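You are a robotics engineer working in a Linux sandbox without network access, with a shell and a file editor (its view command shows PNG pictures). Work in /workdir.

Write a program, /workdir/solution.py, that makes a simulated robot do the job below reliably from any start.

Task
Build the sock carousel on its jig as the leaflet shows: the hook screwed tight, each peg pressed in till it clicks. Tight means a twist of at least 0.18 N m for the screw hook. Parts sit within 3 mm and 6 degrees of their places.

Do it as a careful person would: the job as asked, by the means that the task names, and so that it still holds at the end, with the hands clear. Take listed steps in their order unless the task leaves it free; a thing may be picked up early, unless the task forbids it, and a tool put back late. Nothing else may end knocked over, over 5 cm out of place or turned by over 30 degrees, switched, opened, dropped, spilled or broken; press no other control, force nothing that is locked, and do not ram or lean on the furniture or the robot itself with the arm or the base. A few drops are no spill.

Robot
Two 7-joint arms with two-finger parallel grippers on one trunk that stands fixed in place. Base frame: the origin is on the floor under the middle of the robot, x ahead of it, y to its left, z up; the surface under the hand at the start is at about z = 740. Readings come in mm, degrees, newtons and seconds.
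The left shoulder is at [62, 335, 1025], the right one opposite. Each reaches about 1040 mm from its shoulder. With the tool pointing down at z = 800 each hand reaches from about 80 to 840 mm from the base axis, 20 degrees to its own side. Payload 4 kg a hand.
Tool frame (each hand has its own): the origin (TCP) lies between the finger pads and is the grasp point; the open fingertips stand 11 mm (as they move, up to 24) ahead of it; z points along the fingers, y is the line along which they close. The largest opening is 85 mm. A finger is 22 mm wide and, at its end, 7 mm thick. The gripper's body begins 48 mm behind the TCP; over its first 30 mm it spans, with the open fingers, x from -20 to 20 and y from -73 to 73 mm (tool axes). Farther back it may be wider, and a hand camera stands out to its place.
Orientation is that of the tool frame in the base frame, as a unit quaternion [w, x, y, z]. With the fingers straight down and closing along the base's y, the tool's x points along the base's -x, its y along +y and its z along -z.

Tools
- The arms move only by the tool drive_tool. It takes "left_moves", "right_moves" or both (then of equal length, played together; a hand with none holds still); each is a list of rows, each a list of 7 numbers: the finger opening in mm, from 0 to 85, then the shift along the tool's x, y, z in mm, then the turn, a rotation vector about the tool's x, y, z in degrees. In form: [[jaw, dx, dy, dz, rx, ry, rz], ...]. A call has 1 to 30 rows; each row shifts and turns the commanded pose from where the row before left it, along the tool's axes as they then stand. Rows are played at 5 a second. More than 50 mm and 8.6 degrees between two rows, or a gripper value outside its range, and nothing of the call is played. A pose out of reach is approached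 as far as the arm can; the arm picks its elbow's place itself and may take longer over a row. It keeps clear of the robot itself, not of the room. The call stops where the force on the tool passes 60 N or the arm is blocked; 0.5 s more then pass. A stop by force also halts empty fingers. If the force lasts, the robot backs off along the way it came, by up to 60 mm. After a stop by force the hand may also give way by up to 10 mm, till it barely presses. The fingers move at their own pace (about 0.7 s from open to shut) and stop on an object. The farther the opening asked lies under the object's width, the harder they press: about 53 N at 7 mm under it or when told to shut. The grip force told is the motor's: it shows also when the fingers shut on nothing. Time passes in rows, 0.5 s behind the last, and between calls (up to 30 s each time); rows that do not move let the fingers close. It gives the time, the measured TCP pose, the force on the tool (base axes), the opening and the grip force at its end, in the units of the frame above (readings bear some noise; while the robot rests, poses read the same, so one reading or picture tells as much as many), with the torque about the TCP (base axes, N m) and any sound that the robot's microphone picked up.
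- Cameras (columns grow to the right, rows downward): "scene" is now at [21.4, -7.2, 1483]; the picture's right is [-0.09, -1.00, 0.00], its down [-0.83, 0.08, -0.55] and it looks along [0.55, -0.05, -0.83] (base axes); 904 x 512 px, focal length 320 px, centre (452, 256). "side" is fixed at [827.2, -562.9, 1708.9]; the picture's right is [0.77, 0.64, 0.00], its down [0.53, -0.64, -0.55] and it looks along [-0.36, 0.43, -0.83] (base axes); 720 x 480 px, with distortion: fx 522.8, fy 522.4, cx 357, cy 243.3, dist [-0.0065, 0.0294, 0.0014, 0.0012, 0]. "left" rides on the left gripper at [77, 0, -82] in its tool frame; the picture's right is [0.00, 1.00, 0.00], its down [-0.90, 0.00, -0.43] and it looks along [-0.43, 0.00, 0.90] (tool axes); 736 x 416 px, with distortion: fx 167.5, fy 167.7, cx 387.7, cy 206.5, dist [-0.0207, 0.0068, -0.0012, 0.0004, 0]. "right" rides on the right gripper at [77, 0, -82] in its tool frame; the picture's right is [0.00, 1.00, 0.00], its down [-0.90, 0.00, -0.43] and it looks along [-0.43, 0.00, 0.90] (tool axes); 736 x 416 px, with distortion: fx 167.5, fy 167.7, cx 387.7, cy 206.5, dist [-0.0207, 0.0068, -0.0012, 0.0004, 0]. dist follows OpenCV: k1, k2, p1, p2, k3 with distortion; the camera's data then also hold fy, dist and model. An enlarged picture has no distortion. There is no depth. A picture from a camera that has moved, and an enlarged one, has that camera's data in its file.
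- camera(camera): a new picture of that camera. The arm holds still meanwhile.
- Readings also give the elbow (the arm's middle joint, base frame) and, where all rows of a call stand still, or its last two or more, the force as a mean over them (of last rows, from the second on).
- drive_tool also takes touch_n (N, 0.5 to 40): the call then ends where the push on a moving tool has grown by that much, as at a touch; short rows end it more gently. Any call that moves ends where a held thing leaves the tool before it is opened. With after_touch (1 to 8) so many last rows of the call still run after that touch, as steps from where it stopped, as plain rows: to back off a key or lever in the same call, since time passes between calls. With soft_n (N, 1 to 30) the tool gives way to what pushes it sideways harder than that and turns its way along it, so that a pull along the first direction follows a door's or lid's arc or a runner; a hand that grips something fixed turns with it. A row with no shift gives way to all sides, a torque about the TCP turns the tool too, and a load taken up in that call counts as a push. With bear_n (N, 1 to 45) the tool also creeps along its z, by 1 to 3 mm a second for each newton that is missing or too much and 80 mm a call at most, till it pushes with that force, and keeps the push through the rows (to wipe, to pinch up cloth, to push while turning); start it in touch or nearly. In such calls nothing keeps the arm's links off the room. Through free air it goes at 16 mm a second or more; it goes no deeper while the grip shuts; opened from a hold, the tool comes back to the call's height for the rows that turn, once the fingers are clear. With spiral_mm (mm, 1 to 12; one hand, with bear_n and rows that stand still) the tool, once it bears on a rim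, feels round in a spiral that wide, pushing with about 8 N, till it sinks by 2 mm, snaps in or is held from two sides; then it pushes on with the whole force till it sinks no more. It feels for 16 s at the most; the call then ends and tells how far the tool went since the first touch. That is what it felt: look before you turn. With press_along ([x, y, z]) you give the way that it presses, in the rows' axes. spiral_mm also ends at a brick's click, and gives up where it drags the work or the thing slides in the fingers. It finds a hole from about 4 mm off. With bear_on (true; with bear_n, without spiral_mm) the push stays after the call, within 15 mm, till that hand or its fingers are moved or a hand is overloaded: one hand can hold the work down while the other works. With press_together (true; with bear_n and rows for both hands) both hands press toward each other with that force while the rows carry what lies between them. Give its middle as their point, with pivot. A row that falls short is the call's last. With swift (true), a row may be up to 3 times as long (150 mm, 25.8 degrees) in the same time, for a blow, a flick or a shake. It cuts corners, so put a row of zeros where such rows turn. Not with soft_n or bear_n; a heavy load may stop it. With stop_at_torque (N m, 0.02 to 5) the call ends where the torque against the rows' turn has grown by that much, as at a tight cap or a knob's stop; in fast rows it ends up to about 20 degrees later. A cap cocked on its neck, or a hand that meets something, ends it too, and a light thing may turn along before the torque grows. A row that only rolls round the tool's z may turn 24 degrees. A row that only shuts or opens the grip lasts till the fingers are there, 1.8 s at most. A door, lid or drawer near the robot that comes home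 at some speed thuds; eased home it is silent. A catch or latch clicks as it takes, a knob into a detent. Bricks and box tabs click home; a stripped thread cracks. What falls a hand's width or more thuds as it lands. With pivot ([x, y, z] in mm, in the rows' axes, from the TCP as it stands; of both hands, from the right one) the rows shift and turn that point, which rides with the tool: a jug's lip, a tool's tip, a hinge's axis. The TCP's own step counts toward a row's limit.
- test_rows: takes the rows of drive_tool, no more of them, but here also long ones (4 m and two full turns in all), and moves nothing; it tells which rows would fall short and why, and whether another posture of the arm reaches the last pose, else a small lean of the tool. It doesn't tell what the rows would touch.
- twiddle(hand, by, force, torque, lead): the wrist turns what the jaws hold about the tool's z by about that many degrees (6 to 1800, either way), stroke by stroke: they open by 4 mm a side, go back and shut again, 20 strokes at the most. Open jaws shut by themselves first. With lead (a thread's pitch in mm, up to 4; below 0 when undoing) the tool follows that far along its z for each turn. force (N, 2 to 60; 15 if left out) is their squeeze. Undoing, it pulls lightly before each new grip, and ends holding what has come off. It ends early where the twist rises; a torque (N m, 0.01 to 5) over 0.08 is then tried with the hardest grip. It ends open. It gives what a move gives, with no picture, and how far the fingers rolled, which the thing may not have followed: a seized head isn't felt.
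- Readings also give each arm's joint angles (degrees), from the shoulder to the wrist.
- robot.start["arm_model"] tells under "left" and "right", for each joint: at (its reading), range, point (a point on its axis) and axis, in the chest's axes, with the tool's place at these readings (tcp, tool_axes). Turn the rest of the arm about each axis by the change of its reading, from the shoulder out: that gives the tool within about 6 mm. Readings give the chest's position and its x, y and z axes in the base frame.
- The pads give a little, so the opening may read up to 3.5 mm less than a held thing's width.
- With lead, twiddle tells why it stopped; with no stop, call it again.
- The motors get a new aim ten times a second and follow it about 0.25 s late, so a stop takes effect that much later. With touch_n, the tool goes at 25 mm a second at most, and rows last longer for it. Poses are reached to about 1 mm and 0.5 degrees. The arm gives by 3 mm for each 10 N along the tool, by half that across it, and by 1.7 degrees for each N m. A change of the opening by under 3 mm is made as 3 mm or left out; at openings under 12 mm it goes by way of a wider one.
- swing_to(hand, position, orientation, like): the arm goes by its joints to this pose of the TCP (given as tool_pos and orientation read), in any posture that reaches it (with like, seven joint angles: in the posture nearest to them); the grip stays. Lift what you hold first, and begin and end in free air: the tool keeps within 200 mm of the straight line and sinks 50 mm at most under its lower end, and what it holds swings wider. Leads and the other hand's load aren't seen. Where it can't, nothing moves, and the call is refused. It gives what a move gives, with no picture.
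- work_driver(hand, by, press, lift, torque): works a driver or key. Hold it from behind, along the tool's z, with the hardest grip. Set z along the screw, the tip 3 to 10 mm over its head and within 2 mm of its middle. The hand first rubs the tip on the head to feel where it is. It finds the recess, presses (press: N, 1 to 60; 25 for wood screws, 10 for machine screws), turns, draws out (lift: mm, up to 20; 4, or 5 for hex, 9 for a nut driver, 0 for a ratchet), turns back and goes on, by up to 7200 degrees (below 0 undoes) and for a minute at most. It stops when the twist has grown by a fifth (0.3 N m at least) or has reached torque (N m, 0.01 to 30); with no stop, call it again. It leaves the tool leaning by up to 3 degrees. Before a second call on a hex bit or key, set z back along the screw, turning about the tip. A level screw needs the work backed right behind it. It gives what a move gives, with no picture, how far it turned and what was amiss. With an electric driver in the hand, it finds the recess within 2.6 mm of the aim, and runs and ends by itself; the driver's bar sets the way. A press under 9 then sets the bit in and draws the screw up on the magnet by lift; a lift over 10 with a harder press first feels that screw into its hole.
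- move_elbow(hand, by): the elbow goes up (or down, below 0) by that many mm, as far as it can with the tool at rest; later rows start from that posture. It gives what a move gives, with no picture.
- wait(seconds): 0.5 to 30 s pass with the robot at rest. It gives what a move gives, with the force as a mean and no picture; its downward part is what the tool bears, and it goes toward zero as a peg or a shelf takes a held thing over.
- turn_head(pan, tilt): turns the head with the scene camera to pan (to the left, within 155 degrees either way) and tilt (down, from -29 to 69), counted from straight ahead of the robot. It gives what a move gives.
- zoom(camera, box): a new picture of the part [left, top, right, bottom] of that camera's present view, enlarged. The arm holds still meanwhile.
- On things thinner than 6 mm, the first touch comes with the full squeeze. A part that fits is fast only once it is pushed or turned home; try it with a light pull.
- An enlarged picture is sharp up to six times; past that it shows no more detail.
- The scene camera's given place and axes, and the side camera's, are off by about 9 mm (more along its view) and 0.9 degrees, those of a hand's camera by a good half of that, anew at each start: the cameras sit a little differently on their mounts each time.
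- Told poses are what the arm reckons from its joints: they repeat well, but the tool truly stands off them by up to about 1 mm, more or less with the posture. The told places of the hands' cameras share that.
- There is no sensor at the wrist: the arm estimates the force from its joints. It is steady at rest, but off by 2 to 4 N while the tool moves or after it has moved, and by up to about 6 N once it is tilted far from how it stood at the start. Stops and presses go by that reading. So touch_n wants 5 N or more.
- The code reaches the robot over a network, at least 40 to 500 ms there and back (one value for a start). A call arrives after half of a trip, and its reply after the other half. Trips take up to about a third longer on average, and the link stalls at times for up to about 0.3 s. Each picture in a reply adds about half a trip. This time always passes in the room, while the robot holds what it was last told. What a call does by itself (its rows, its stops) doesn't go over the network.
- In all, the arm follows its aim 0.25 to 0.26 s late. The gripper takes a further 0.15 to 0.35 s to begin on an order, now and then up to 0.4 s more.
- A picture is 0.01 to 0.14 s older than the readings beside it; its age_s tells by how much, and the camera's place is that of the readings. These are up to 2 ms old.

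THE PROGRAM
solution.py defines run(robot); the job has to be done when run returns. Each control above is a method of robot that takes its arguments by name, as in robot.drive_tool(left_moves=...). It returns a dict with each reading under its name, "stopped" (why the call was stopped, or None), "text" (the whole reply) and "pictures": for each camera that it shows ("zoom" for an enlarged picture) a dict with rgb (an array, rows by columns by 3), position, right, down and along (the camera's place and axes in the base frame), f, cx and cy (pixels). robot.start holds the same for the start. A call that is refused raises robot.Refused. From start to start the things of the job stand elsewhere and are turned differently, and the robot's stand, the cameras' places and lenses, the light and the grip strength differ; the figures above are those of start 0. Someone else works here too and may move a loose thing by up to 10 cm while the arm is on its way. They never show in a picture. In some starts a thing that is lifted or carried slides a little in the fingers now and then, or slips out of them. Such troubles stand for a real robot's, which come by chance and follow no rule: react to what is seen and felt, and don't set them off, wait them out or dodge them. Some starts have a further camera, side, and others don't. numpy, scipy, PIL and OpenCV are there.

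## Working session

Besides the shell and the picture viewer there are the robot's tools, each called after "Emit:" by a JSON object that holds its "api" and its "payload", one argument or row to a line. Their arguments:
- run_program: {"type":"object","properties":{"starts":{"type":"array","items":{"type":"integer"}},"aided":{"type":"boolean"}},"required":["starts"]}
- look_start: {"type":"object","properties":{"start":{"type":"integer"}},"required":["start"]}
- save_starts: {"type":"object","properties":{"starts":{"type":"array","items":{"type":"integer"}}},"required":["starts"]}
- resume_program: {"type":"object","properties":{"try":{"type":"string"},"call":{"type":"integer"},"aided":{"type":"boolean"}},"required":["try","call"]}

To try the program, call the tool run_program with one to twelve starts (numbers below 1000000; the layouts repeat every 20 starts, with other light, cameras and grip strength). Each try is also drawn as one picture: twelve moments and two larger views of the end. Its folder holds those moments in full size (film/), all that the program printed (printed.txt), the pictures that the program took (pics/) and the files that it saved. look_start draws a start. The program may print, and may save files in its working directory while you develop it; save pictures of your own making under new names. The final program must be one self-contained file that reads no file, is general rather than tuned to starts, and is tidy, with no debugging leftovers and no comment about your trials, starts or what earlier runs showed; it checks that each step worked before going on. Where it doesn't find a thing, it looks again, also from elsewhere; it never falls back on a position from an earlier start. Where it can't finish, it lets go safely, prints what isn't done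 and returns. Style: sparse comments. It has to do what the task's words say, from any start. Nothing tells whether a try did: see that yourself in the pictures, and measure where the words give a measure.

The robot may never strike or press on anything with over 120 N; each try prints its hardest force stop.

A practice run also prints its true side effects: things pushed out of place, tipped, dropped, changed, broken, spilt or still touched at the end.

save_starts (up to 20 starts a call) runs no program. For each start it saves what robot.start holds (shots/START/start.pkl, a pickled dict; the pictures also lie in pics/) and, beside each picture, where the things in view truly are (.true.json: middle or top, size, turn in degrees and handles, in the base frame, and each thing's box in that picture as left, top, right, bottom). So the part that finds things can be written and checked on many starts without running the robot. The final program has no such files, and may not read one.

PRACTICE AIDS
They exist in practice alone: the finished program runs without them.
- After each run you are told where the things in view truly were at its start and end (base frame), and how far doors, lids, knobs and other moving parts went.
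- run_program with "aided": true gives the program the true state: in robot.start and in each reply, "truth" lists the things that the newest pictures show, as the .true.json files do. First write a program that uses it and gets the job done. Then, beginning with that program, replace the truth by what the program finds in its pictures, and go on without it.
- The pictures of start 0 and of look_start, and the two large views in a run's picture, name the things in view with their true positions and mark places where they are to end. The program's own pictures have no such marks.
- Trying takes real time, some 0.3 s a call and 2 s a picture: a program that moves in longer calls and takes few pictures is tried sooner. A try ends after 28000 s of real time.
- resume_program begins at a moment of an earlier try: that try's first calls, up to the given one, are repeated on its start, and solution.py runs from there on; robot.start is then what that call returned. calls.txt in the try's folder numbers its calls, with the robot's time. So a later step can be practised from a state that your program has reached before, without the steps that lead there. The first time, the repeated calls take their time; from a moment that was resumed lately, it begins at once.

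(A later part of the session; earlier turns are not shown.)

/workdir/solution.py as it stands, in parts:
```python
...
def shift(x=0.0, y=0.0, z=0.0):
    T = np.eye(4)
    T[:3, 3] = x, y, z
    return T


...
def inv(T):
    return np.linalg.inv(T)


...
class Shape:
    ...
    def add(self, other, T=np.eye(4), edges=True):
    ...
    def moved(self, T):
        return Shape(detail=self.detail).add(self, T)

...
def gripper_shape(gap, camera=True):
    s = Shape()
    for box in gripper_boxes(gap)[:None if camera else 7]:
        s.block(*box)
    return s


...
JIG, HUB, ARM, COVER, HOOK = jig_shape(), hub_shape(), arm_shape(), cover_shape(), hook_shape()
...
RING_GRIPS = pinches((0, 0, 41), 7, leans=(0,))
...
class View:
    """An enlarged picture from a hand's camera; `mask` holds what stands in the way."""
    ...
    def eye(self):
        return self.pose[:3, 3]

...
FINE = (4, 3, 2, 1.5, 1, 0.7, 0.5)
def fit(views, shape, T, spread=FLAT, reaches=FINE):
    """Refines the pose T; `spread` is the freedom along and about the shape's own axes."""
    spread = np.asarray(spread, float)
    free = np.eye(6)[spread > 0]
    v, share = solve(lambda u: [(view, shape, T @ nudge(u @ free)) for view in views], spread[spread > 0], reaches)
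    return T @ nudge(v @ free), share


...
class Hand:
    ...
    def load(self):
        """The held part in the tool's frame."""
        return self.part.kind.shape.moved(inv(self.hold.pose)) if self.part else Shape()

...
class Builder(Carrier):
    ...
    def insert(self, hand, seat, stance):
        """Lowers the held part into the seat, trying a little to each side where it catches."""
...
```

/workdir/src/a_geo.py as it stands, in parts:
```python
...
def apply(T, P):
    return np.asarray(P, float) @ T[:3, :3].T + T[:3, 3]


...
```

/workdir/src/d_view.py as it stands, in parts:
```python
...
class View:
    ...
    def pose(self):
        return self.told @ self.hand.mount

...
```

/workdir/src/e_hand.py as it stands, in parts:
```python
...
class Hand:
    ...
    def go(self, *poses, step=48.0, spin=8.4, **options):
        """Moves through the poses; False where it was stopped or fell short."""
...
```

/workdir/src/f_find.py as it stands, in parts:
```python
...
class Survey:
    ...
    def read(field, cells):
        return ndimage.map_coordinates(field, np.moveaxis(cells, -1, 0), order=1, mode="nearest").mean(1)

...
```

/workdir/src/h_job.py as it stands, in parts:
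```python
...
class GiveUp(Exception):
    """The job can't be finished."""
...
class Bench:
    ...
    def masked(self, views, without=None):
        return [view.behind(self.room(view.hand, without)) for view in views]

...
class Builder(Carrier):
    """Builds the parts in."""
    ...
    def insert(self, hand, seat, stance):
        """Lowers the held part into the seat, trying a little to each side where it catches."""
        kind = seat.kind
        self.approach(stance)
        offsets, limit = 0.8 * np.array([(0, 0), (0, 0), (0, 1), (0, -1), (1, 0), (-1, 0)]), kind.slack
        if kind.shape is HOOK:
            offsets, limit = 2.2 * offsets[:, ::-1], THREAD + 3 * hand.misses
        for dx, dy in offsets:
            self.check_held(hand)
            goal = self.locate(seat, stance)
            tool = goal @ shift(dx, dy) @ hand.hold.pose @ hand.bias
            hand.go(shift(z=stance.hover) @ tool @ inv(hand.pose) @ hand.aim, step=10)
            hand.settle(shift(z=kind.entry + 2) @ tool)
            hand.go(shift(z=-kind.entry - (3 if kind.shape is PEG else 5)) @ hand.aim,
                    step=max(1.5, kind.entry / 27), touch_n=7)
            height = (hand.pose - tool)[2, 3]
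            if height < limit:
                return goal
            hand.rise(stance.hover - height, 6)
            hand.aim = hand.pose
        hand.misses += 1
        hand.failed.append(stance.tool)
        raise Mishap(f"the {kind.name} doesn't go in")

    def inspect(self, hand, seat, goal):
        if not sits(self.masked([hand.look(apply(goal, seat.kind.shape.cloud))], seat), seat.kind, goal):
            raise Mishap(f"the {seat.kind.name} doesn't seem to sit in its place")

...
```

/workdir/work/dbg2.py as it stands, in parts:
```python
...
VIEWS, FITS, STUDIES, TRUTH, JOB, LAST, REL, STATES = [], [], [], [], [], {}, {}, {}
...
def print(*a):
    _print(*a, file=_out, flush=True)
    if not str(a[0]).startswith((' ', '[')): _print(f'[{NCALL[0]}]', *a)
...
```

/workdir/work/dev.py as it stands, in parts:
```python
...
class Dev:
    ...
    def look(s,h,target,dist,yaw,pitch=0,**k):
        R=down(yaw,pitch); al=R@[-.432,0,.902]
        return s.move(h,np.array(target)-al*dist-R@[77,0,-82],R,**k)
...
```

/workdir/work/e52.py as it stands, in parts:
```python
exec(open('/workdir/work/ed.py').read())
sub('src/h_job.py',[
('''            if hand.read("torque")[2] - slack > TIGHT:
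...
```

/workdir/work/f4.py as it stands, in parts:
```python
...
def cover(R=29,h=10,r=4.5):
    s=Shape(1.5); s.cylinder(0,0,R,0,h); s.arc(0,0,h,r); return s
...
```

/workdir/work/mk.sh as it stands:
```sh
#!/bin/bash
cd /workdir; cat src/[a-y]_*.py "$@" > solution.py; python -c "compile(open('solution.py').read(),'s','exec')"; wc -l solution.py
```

```bash
cd /workdir; cat src/d_view.py; grep -n "def best_near" -A14 src/f_find.py; grep -n "class Stance" -A62 src/g_plan.py
```

```text
# ---------------------------------------------------------------- pictures

class View:
    """An enlarged picture from a hand's camera; `mask` holds what stands in the way."""

    def __init__(self, picture, hand):
        self.rgb, self.f, self.hand = picture["rgb"], picture["f"], hand
        self.centre = np.array([picture["cx"], picture["cy"]]) - 0.5
        self.size = np.array(self.rgb.shape[1::-1])
        self.tone = cv2.GaussianBlur(self.rgb.astype(np.float32), (0, 0), 0.9)
        axes = np.c_[picture["right"], picture["down"], picture["along"]]
        self.told = shift(*picture["position"] - axes @ hand.offset)
        self.told[:3, :3] = Rotation.from_matrix(axes).as_matrix()
        self.tool = self.told @ inv(CAMERA)
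        self.mask = Shape()

    @property
    def pose(self):
        return self.told @ self.hand.mount

    @property
    def eye(self):
        return self.pose[:3, 3]

    def behind(self, shape):
        """The same picture, with the shape in the way as well."""
        view = copy(self)
        view.mask = Shape().add(self.mask).add(shape, edges=False)
        return view

    def keyed(self, colour):
        """The same picture; for a peg's colour, with all else blacked out."""
        view = copy(self)
        if colour in SLOTS:
            view.tone = self.tone * np.maximum(ramp(view.tints[colour], 0.1, 0.5), view.glare)[..., None]
            vars(view).pop("contrast", None)
        return view

    def project(self, points):
        q = (points - self.eye) @ self.pose[:3, :3]
        return self.centre + self.f * q[..., :2] / np.maximum(q[..., 2:], 1.0)

    def inside(self, pixels, border=3):
        return ((pixels > border) & (pixels < self.size - 1 - border)).all(-1)

    def sample(self, image, pixels):
        flat = pixels.reshape(len(pixels), -1, 2).astype(np.float32)
        parts = [cv2.remap(image, flat[k:k + 20000], None, cv2.INTER_LINEAR, borderMode=cv2.BORDER_REPLICATE)
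                 for k in range(0, len(flat), 20000)]
        return np.concatenate(parts).reshape(pixels.shape[:-1] + image.shape[2:])

    def shows(self, shape, T, points):
        world = apply(T, points)
        hidden = shape.hides(apply(inv(T), self.eye), points) | self.mask.hides(self.eye, world, 0.3)
        return self.inside(self.project(world)) & ~hidden

    def visible(self, shape, T):
        """Edge points of the shape at T that can be seen, in the shape's own frame."""
        eye = apply(inv(T), self.eye)
        points, tangents = shape.edges(eye)
        keep = self.shows(shape, T, points) & (np.abs((unit(points - eye) * tangents).sum(1)) < 0.97)
        return points[keep], tangents[keep]

    def mismarks(self, shape, T):
        """How far each mark that faces the camera has the wrong colour."""
        points = shape.marks[:, :3]
        facing = shape.clearance(points + 10 * unit(apply(inv(T), self.eye) - points)) > 3
        marks = shape.marks[facing & self.shows(shape, T, points)]
        u, v = np.round(self.project(apply(T, marks[:, :3]))).astype(int).T
        return np.abs(self.tints["teal"][v, u] - marks[:, 3])

    def normals(self, points, tangents):
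        pixels = self.project(points)
        t = unit(self.project(points + 0.2 * tangents) - pixels)
        return pixels, np.stack([-t[..., 1], t[..., 0]], -1)

    def find_edges(self, points, tangents, reach):
        """Looks across each edge, `reach` mm either way, for the picture's nearest strong edge."""
        pixels, normals = self.normals(points, tangents)
        scale = self.f / ((points - self.eye) @ self.pose[:3, 2])
        span = np.maximum(reach * scale, 2.0)[:, None]
        n = int(min(span.max(), 70)) + 2
        steps = np.arange(-n, n + 1.0)
        across = pixels[:, None] + steps[:, None] * normals[:, None]
        along = np.stack([normals[:, 1], -normals[:, 0]], -1)[:, None]
        tone = sum(self.sample(self.tone, across + k * along) for k in (-1.5, 0, 1.5)) / 3
        slope = np.linalg.norm(tone[:, 2:] - tone[:, :-2], axis=2) / 2 / (tone.mean((1, 2))[:, None] + 25)
        mid, steps = slope[:, 1:-1], steps[2:-2]
        peak = (mid >= slope[:, :-2]) & (mid > slope[:, 2:]) & (np.abs(steps) <= span)
        worth = peak * np.minimum(mid, 0.12) * np.exp(-(steps / span) ** 2)
        best, row = worth.argmax(1), np.arange(len(points))
        a, b, c = slope[row, best], slope[row, best + 1], slope[row, best + 2]
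        offset = steps[best] + np.clip((a - c) / np.minimum(2 * (a - 2 * b + c), -1e-9), -1, 1)
        weight = np.clip((b - 0.012) / 0.04, 0, 1) * (worth[row, best] > 0)
        return pixels + offset[:, None] * normals, normals / scale[:, None], weight

    def region(self, shape, T):
        """Rows and columns of pixels that show the shape at T."""
        rows, columns = np.nonzero(shape.outline(lambda points: self.project(apply(T, points)), self.size))
        some = np.linspace(0, len(rows) - 1, min(len(rows), 4999)).astype(int)
        rows, columns = rows[some], columns[some]
        rays = unit(np.c_[np.c_[columns, rows] - self.centre, np.full(len(some), self.f)]) @ self.pose[:3, :3].T
        own = shape.depth(apply(inv(T), self.eye), rays @ T[:3, :3], 0.2)
        seen = own < self.mask.depth(self.eye, rays)
        return rows[seen], columns[seen]

    def explained(self, shape, T):
        """How much of the picture's edges within its outline the shape accounts for, and of how much."""
        own = self.region(shape, T)
        points, tangents = self.visible(shape, T)
        drawn = np.ones(self.size[::-1], np.uint8)
        for along in np.linspace(-0.8, 0.8, 7):
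            u, v = np.round(self.project(apply(T, points + along * tangents))).astype(int).T
            drawn[np.clip(v, 0, self.size[1] - 1), np.clip(u, 0, self.size[0] - 1)] = 0
        scale = self.f / np.linalg.norm(T[:3, 3] - self.eye)
        near = cv2.distanceTransform(drawn, cv2.DIST_L2, 3) < 1.6 + 0.7 * scale
        strength = self.contrast[own]
        return np.array([(strength * near[own]).sum(), strength.sum()])

    @cached_property
    def contrast(self):
        slope = np.linalg.norm(np.dstack(np.gradient(self.tone, axis=(0, 1))), axis=2)
        slope /= cv2.blur(self.tone.mean(2), (9, 9)) + 25
        return ramp(slope - cv2.GaussianBlur(slope, (0, 0), 3), 0.015, 0.06)

    @cached_property
    def glare(self):
        """How far each pixel is overexposed, so that its colour tells nothing."""
        return ramp(self.tone.max(2), 235, 250) * ramp(self.tone.min(2), 130, 180)

    @cached_property
    def tints(self):
        """How much each pixel is of each of the kit's colours, from 0 to 1."""
        dark, gain = 85.0, 85 / self.hand.grey
        tone = self.tone * gain + 2
        light = tone.mean(2)
        dull = (np.ptp(tone, axis=2) < 0.22 * light) & (light > 30) & (light < 150)
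        if dull.mean() > 0.15:
            dark, gain = np.median(light[dull]), gain / np.median(tone[dull] / light[dull, None], axis=0)
        tone = np.minimum(self.tone * gain, 255 * gain.min()) + 2       # highlights stay white
        r, g, b = np.moveaxis(tone / (light[..., None] + 8), 2, 0)
        grey = 1 - ramp(np.abs(r - b), 0.14, 0.26)
        return {"teal": ramp(np.minimum(g, b) - r, 0.05, 0.13),
                "white": grey * ramp(np.log(light / dark), 0.1, 0.75),
                "wood": np.maximum(ramp(r - b, 0.05, 0.2) * ramp(light / dark, 1.0, 1.4), self.glare),
                "red": ramp((r - g) - 1.3 * (g - b), 0.08, 0.2) * ramp(r - g, 0.15, 0.3),
                "yellow": ramp((g - b) - 1.3 * (r - g), 0.1, 0.22) * ramp(g - b, 0.25, 0.4)}


def table_colour(view):
    """How the bare table looks: the commonest colour where it stands."""
    points = lattice((420, -600, TABLE), (800, 600, TABLE + 1), 10).reshape(-1, 3)
    pixels = view.project(points)
    tones = view.sample(view.tone, pixels[view.inside(pixels) & ~view.mask.hides(view.eye, points)])
    for _ in range(2):
        misses = np.abs(tones - np.median(tones, axis=0)).sum(1)
        tones = tones[misses <= np.median(misses)]
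    return np.median(tones, axis=0)


def colour_share(views, shape, T, colour):
    pixels = [(view, view.region(shape, T)) for view in views]
    tints = np.concatenate([view.tints[colour][own] for view, own in pixels])
    weights = np.maximum(tints, np.concatenate([1 - 0.8 * view.glare[own] for view, own in pixels]))
    return tints.sum() / weights.sum() if len(tints) > 20 else 0.0


def coloured(views, kind, T):
    if kind.colour == "white":      # in shadow it looks like the table
        return colour_share(views, kind.shape, T, "teal") < 0.25
    return colour_share(views, kind.shape, T, kind.colour) > 0.35


def solve(stage, spread, reaches):
    """Fits parameters so that model edges meet picture edges.

    stage(v) sets the cameras and returns (view, shape, pose) triples; `spread` is how far each
    parameter may be expected to be from zero. Returns v and the share of edges that were met.
    """
    spread = np.asarray(spread, float)
    v = np.zeros(len(spread))
    share = 0.0
    for reach in reaches:
        pairs = []
        for view, shape, T in stage(v):
            points, tangents = view.visible(shape, T)
            if len(points):
                pairs.append((points, *view.find_edges(apply(T, points), tangents @ T[:3, :3].T, reach)))
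            else:
                pairs.append((points, np.zeros((0, 2)), np.zeros((0, 2)), np.zeros(0)))
        weight = np.concatenate([pair[3] for pair in pairs])
        if len(weight) < 12:
            return v, 0.0

        def misses(u):
            return np.concatenate([((view.project(apply(T, points)) - pixels) * normals).sum(1)
                                   for (view, _, T), (points, pixels, normals, _) in zip(stage(u), pairs)])

        miss = misses(v)
        slopes = np.stack([(misses(v + 0.01 * e) - miss) / 0.01 for e in np.eye(len(v))], 1)
        step, left = np.zeros(len(v)), miss
        for soft in (reach, reach / 2, reach / 4, reach / 4):
            w = weight / (1 + (left / soft) ** 2) ** 2 / max(reach / 2, 0.5) ** 2
            step = -np.linalg.solve(slopes.T @ (slopes * w[:, None]) + np.diag(spread ** -2),
                                    slopes.T @ (w * miss) + v / spread ** 2)
            left = miss + slopes @ step
        v = v + step
        share = np.mean((weight > 0.15) & (np.abs(left) < max(reach / 2, 0.4)))
    stage(v)
    return v, share


SURE = 0.45     # the score from which a match is believed
FLAT = (20, 20, 0, 0, 0, 20)
COARSE = (8, 6, 4, 3, 2, 2)
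FINE = (4, 3, 2, 1.5, 1, 0.7, 0.5)


def fit(views, shape, T, spread=FLAT, reaches=FINE):
    """Refines the pose T; `spread` is the freedom along and about the shape's own axes."""
    spread = np.asarray(spread, float)
    free = np.eye(6)[spread > 0]
    v, share = solve(lambda u: [(view, shape, T @ nudge(u @ free)) for view in views], spread[spread > 0], reaches)
    return T @ nudge(v @ free), share


def match(views, shape, T, spread=FLAT, reaches=FINE):
    """A fit with a score, up to 1, that also counts wrong marks and edges which the shape leaves unexplained."""
    T, share = fit(views, shape, T, spread, reaches)
    explained, of = sum(view.explained(shape, T) for view in views)
    if len(shape.marks):
        wrong = np.concatenate([view.mismarks(shape, T) for view in views])
        share *= 1 - 0.6 * wrong.sum() / max(len(wrong), 6)
    return share * np.sqrt(min(explained / (of * shape.detail + 1e-6), 1)), T


def best_near(attempt, T, distance):
    """What attempt(T) gives, with a score first; where that is poor, the best of attempts from all round T."""
    found = attempt(T)
    if found[0] > 0.6:
        return found
    others = [attempt(shift(*apply(turn(z=a), (distance, 0, 0))) @ T) for a in range(0, 360, 60)]
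    return max([found] + [other for other in others if other[0] > found[0] + 0.1], key=lambda entry: entry[0])


def best_lie(views, lies, ground, reaches):
    """The score, the lie and the ground pose that suit the pictures best near `ground`."""
    tried = [(*match(views, lie.shape, ground @ turn(z=twin), FLAT, reaches), lie)
             for lie in lies for twin in lie.twins]
    score, ground, lie = max(tried, key=lambda entry: entry[0])
    return score, lie, ground


30:class Stance:
31-    """A hand that comes from above to hold a part at a pose with a grip."""
32-
33-    def __init__(self, hand, pose, grip, room, hover=HOVER, steepest=33):
34-        self.hand, self.pose, self.grip, self.room, self.hover = hand, pose, grip, room, hover
35-        self.tool = pose @ grip.pose
36-        self.above = shift(z=hover) @ self.tool
37-        self.jaw = min(grip.width + 20, 82)
38-        self.strain = np.inf
39-        lean = tilt(self.tool @ FLIP)
40-        if lean < steepest:
41-            self.strain = max(hand.strain(self.tool), hand.strain(self.above)) + (lean / 20) ** 2 + grip.cost / 2
42-            self.strain += hand.doubt(self.tool)
43-
44-    @cached_property
45-    def squeeze(self):
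46-        """A cost for want of room. It also narrows the opening where that helps."""
47-        width = self.grip.width
48-        tools = [shift(z=z) @ self.tool for z in (3, 18, 38, self.hover)]
49-        shut = spare(self.room, tools[:1], width)
50-        if shut < 0:
51-            return np.inf
52-        costs = {}
53-        for more, cost in ((22, 0.0), (14, 0.1), (8, 0.6)) if width else ((0, 0.0),):
54-            free = min(shut, spare(self.room, tools, width + more))
55-            costs[width + more] = cost + 2 * ramp(-free, -3.2, 0) if free >= 0 else np.inf
56-            if free > 3.2:
57-                break
58-        self.jaw = min(costs, key=costs.get)
59-        return costs[self.jaw]
60-
61-
62-def stances(hand, poses, grips, room, hover=HOVER):
63-    made = (Stance(hand, pose, grip, room, hover) for pose in poses for grip in grips)
64-    return [stance for stance in made if stance.strain < np.inf]
65-
66-
67-def easiest(options):
68-    return cheapest((stance.strain, lambda s=stance: s.squeeze, stance) for stance in options)[0]
69-
70-
71-def direct(takes, gives):
72-    """The best of the stances for picking up that also serves for setting down, and the cost of both."""
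73-    onward = {}
74-    for give in gives:
75-        onward.setdefault((give.hand, give.grip), []).append(give)
76-    return cheapest((take.strain + give.strain, lambda t=take, g=give: t.squeeze + g.squeeze, take)
77-                    for take in takes for give in onward.get((take.hand, take.grip), ()))
78-
79-
80-def covered(part, room):
81-    """Whether a part that lies low down would catch on something if it were lifted."""
82-    points = apply(part.pose, part.kind.shape.cloud)
83-    lifted = np.vstack([points + (0, 0, z) for z in range(20, 130, 10)])
84-    return points[:, 2].max() < TABLE + 66 and room.clearance(lifted).min() < 2
85-
86-
87-def slants(part):
88-    """Grips from any side, however askew, for a part that is hemmed in."""
89-    shape = part.kind.shape
90-    grid = lattice(shape.cloud.min(0) + 0.5, shape.cloud.max(0), 2.5).reshape(-1, 3)
91-    body = apply(part.pose, grid[shape.clearance(grid) < 0])
92-    for yaw in range(0, 360, 12):
```

```bash
cd /workdir; cat > work/t70.py <<'E'
import sys, json, types; sys.path.insert(0,'/workdir')
from solution import *
from PIL import Image
np.set_printoptions(precision=2, suppress=True)
hand=types.SimpleNamespace(offset=np.zeros(3), mount=np.eye(4), grey=np.array([90,90,92.]))
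def view(n):
    d=json.load(open(f'runs/058_start1013/pics/{n}_zoom.json')); d['rgb']=np.array(Image.open(f'runs/058_start1013/pics/{n}_zoom.png').convert('RGB'))
    v=View(d,hand); v.mask.add(gripper_shape(6,False),v.tool).add(HOOK.moved(inv(RING_GRIPS[0].pose)),v.tool,False); return v
for n in (258,266):
    v=view(n); print(n,'tool',v.tool[:3,3])
    r=sorted((fit([v],COVER,shift(x,y,z),(8,8,8,0,0,0),(8,6,*FINE))[::-1] for x in (455,465) for y in (-55,-45) for z in (835,850,860)),key=lambda e:-e[0])
    for s,T in r[:3]: print(round(s,2),T[:3,3])
E
python work/t70.py
```

```text
258 tool [461.85 -51.81 937.09]
0.96 [465.39 -50.63 839.74]
0.96 [465.39 -50.61 839.79]
0.96 [465.39 -50.6  839.82]
266 tool [462.79 -51.02 938.06]
0.7 [466.67 -50.17 864.93]
0.69 [466.67 -50.19 864.91]
0.69 [466.66 -50.23 864.79]
```

```bash
cd /workdir; for r in 055_start311 053_start305 053_start319; do awk '/ insert .*hook|insert  /{ } /pick .* hook/{on=1} on{print} /twist 4 /{if(on) exit}' runs/$r/trace.txt | cut -c1-200 | tail -32; echo; done
```

```text
[314] t501.8 pass_on right hook#6
    v79 check_held [0.03 0.24 0.04] rv[ 0.46 -0.4  -0.36] 0.80 x 0.51
    v80 pass_on [-0.8   0.06 -1.03] rv[-1.62 -0.41  0.49] 0.52 x 0.64
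      TRUTH [323] right screw hook in hand [31.5  -0.41 17.7 ] -> [31.57 -0.83 15.41] at [404.0, -143.0, 893.0] tilt 51 gap 27.2
    v81 check_held [ 0.18 -0.23 -0.39] rv[ 0.03 -0.6  -0.56] 0.94 x 0.76
[328] t527.1 insert left hook#6 
    v82 check_held [ 1.07  0.14 -1.19] rv[-0.03 -0.67  0.05] 0.87 x 0.77
    v83 <lambda> [1.51 0.22 0.  ] rv[-0.  0. -0.] 0.99 x 0.66
      [337] t542.5 left [464.8   0.9 918.1] F[0.8, 0.5, 1.1] gap 7 heard None  touch
    v84 check_held [ 0.63  0.05 -0.72] rv[-0.03 -0.34  0.07] 0.89 x 0.79
    v85 <lambda> [ 1.42 -0.04 -0.  ] rv[-0.  0. -0.] 0.97 x 0.61
      [343] t549.3 left [464.8   0.2 918.1] F[0.8, 0.0, 1.5] gap 7 heard None  touch
    v86 check_held [ 0.57  0.02 -0.29] rv[ 0.01 -0.45  0.1 ] 0.88 x 0.81
    v87 <lambda> [ 1.45 -0.05  0.  ] rv[-0.  0. -0.] 0.97 x 0.64
      [353] t566.3 left [464.2  -3.3 914.2] F[1.5, -0.4, 0.6] gap 7 heard None  touch
    miss [-0.66 -2.59  6.63] F [ 1.5 -0.4  0.6] posture [566.  64. 126.]
[353] t566.3 screw left hook#6 
      twist 222 [465.1  -1.9 912.9] F[ 0.1  1.5 14. ] Tz 0.14 j7 58.6 gap 6.8 elbow [404.9, 294.0, 1263.0]
      twist 180 [464.4  -2.3 906.1] F[1.  0.9 2.4] Tz 0.16 j7 107.0 gap 6.8 elbow [224.0, 132.9, 1358.0]
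      twist 180 [464.8  -2.2 905.3] F[1.  1.1 1.2] Tz 0.01 j7 121.4 gap 6.8 elbow [185.1, 70.0, 1330.8]
      twist 180 [464.6  -2.8 904.4] F[ 1.1 -0.2 -0.5] Tz 0.07 j7 122.4 gap 6.8 elbow [182.0, 64.0, 1327.1]
      twist 180 [464.6  -2.4 903.9] F[ 1.9 -1.2 -0.3] Tz 0.01 j7 124.3 gap 6.8 elbow [177.0, 56.1, 1321.9]
      twist 180 [464.9  -2.3 903.1] F[ 1.4  0.2 -0.5] Tz 0.07 j7 125.9 gap 6.8 elbow [175.1, 48.9, 1317.0]
      twist 180 [464.4  -2.4 902.8] F[-0.5  0.1  2.9] Tz 0.06 j7 127.0 gap 6.8 elbow [171.1, 44.1, 1313.0]
      twist 180 [464.3  -2.1 901.4] F[ 0.5 -0.9 -0.1] Tz 0.02 j7 128.2 gap 6.8 elbow [168.1, 37.0, 1307.1]
      twist 180 [464.6  -2.  900.7] F[ 1.4 -0.4 -0.1] Tz 0.05 j7 126.1 gap 6.8 elbow [174.0, 49.1, 1317.0]
      twist 180 [464.4  -2.3 900.5] F[ 0.7 -1.1 -0.2] Tz 0.21 j7 127.8 gap 6.8 elbow [170.1, 40.0, 1309.9]
      twist 180 [464.8  -1.9 899.6] F[-0.7  0.1  1. ] Tz 0.14 j7 125.6 gap 6.8 elbow [175.1, 50.0, 1318.0]
      [399] t694.9 left [464.3   0.4 898.8] F[0.8, 1.1, 0.0] gap 7 heard None  torque
      twist 180 [464.3   0.4 898.8] F[0.8 1.1 0. ] Tz 0.04 j7 106.8 gap 6.8 elbow [167.9, 30.1, 1299.2]
      YAW after -78 [('hub', 3), ('arm', 0), ('arm', 0), ('arm', 0), ('arm', 0)]
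      twist 4 [464.6   0.3 899.1] F[ 0.1  1.  -0.8] Tz -0.06 j7 44.7 gap 6.8 elbow [154.0, -33.9, 1214.1]

    pick left hook [ 527.9 -128.2  766.6] gap 26.8 lean 0 posture [659.  64. -99.]
    v69 check_held [-0.48 -0.12  0.11] rv[-0.04 -0.3   0.14] 0.95 x 0.32
[257] t404.0 pass_on left hook#6
    v70 check_held [-1.02  0.08 -0.77] rv[-0.09  3.97 -0.17] 0.97 x 0.36
    v71 pass_on [-1.48  1.9  -1.65] rv[ 0.9   1.1  -0.12] 0.83 x 0.86
    v72 check_held [ 0.87 -0.04  1.35] rv[ 0.03 -1.76 -0.1 ] 0.90 x 0.86
[272] t430.6 insert right hook#6 
    v73 check_held [0.02 0.02 0.26] rv[ 0.09 -0.15  0.04] 0.90 x 0.83
    v74 <lambda> [-1.02  0.3   0.  ] rv[0. 0. 0.] 0.90 x 0.74
      [279] t443.9 right [363.6 151.2 919.4] F[0.4, 0.4, 2.0] gap 6 heard None  touch
    miss [1.09 0.84 9.14] F [0.4 0.4 2. ] posture [614.  71. 128.]
[279] t443.9 screw right hook#6 
      twist 224 [364.1 150.8 918.3] F[ 1.4 -2.6 10.4] Tz 0.03 j7 -64.9 gap 6.5 elbow [93.2, 9.9, 1270.9]
      twist 180 [365.  149.8 911.3] F[ 3.2 -1.5  1. ] Tz 0.18 j7 -111.3 gap 6.8 elbow [293.1, -136.9, 1317.1]
      twist 180 [365.6 149.6 911.3] F[ 3.4 -1.   2.1] Tz 0.06 j7 -113.9 gap 6.8 elbow [304.1, -142.9, 1312.1]
      twist 180 [365.5 149.9 910.2] F[ 2.4 -1.6  1.6] Tz 0.04 j7 -117.3 gap 6.8 elbow [321.1, -148.0, 1300.1]
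      [297] t491.7 right [363.9 151.4 909.9] F[-0.6, -2.8, 2.0] gap 7 heard None  torque
      twist 180 [363.9 151.4 909.9] F[-0.6 -2.8  2. ] Tz -0.05 j7 18.3 gap 6.8 elbow [391.1, -164.1, 1224.2]
      YAW after -78 [('hub', 4), ('arm', -1), ('arm', 0), ('arm', -1), ('arm', -1)]
      twist 4 [363.  151.1 909.8] F[ 0.  -3.9  0.4] Tz 0.01 j7 88.9 gap 6.8 elbow [410.0, -159.0, 1183.2]

    pick right hook [ 543.3 -139.8  781.9] gap 18.8 lean 12 posture [ 519.   44. -113.]
    v56 check_held [ 1.24 -0.31 -0.56] rv[ 0.46 -2.1   0.78] 0.91 x 0.32
[201] t260.6 pass_on right hook#6
Trying again: the hands can't meet to pass the hook.
[206] t269.0 pass_on right hook#6
    v57 check_held [ 0.26  0.04 -0.25] rv[-0.01 -0.08 -0.31] 0.92 x 0.31
    v58 pass_on [-1.03  0.65  2.11] rv[ 0.56 -1.09  0.35] 0.91 x 0.82
    v59 check_held [-0.14 -0.16  0.38] rv[ 0.01 -0.71  0.29] 0.90 x 0.78
[220] t286.9 insert left hook#6 
    v60 check_held [-0.19  0.03  0.37] rv[ 0.04 -0.07 -0.28] 0.87 x 0.77
    v61 <lambda> [ 0.24 -0.32  0.  ] rv[0. 0. 0.] 0.94 x 0.69
      [229] t301.0 left [463.8   0.2 919. ] F[-0.4, 0.4, 1.6] gap 6 heard None  touch
    miss [0.24 0.39 8.06] F [-0.4  0.4  1.6] posture [562.  64. 125.]
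[229] t301.0 screw left hook#6 
      twist 221 [462.6  -1.2 917.6] F[-2.8 -0.3 11.3] Tz -0.04 j7 56.2 gap 6.8 elbow [406.0, 304.1, 1264.1]
      twist 180 [462.6  -0.7 910.9] F[-2.5 -2.8 -0.4] Tz -0.04 j7 105.4 gap 6.8 elbow [224.9, 146.2, 1365.1]
      twist 180 [462.4  -1.  909.7] F[-1.3 -0.3  1.9] Tz -0.01 j7 117.7 gap 6.8 elbow [193.2, 95.1, 1347.9]
      [243] t335.2 left [463.8  -0.3 909.4] F[-1.0, -0.5, 0.3] gap 7 heard None  torque
      twist 180 [463.8  -0.3 909.4] F[-1.  -0.5  0.3] Tz 0.14 j7 16.5 gap 6.8 elbow [150.9, -5.8, 1262.1]
      YAW after -78 [('hub', 4), ('arm', -1), ('arm', -1), ('arm', -1), ('arm', -1)]
      twist 4 [463.4  -0.8 909.4] F[ 0.7  3.3 -0.8] Tz -0.04 j7 -52.4 gap 6.8 elbow [150.2, -38.0, 1208.2]
```

```bash
cd /workdir; python - <<'E'
p='src/h_job.py'; s=open(p).read()
s=s.replace('''            if height < limit:
                return goal
''','''            if height < limit or (kind.shape is HOOK and self.caught(hand, seat.base)):
                return goal
''')
s=s.replace('''    def inspect(self, hand, seat, goal):
''','''    def caught(self, hand, cover):
        """Whether the hook has caught on the stud, so that a light pull lifts the cover."""
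        start, T, heights = hand.aim, hand.jig @ cover.place, []
        for lift in (0, 5):
            hand.go(shift(z=lift) @ start, step=2.5)
            views = self.masked([hand.look(apply(T, COVER.cloud))], cover)
            fits = [fit(views, COVER, shift(z=z) @ T, (2, 2, 4, 0, 0, 0)) for z in (0, 6)]
            heights.append(max(fits, key=lambda fitted: fitted[1])[0][2, 3])
        hand.go(start, step=2.5)
        return heights[1] - heights[0] > 2.5

    def inspect(self, hand, seat, goal):
''')
open(p,'w').write(s)
E
cat > work/dbg5.py <<'E'


# ======== experiment only
THREAD = -10
_caught = Builder.caught
def _c(self, hand, cover):
    n = len(VIEWS); z = hand.pose[2, 3]
    r = _caught(self, hand, cover)
    tr = [[(x['name'][-5:], x['centre'][2]) for x in VIEWS[k]['truth'] or [] if x['name'] in ('carousel hub', 'hub cover', 'screw hook')] for k in (n, n + 1)]
    f = [[(round(x['T'][2, 3], 1), round(x['share'], 2)) for x in FITS if x['view'] == k] for k in (n, n + 1)]
    _print('PULL', r, 'z', z, f, tr)
    print('  PULL', r, 'z', z, f, tr)
    return r
Builder.caught = _c
_screw = Builder.screw
def _s(self, hand, seat, fresh):
    _screw(self, hand, seat, fresh)
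    raise GiveUp('test over')
Builder.screw = _s
E
work/mk.sh work/dbg2.py work/dbg5.py
```

```text
2379 solution.py
```

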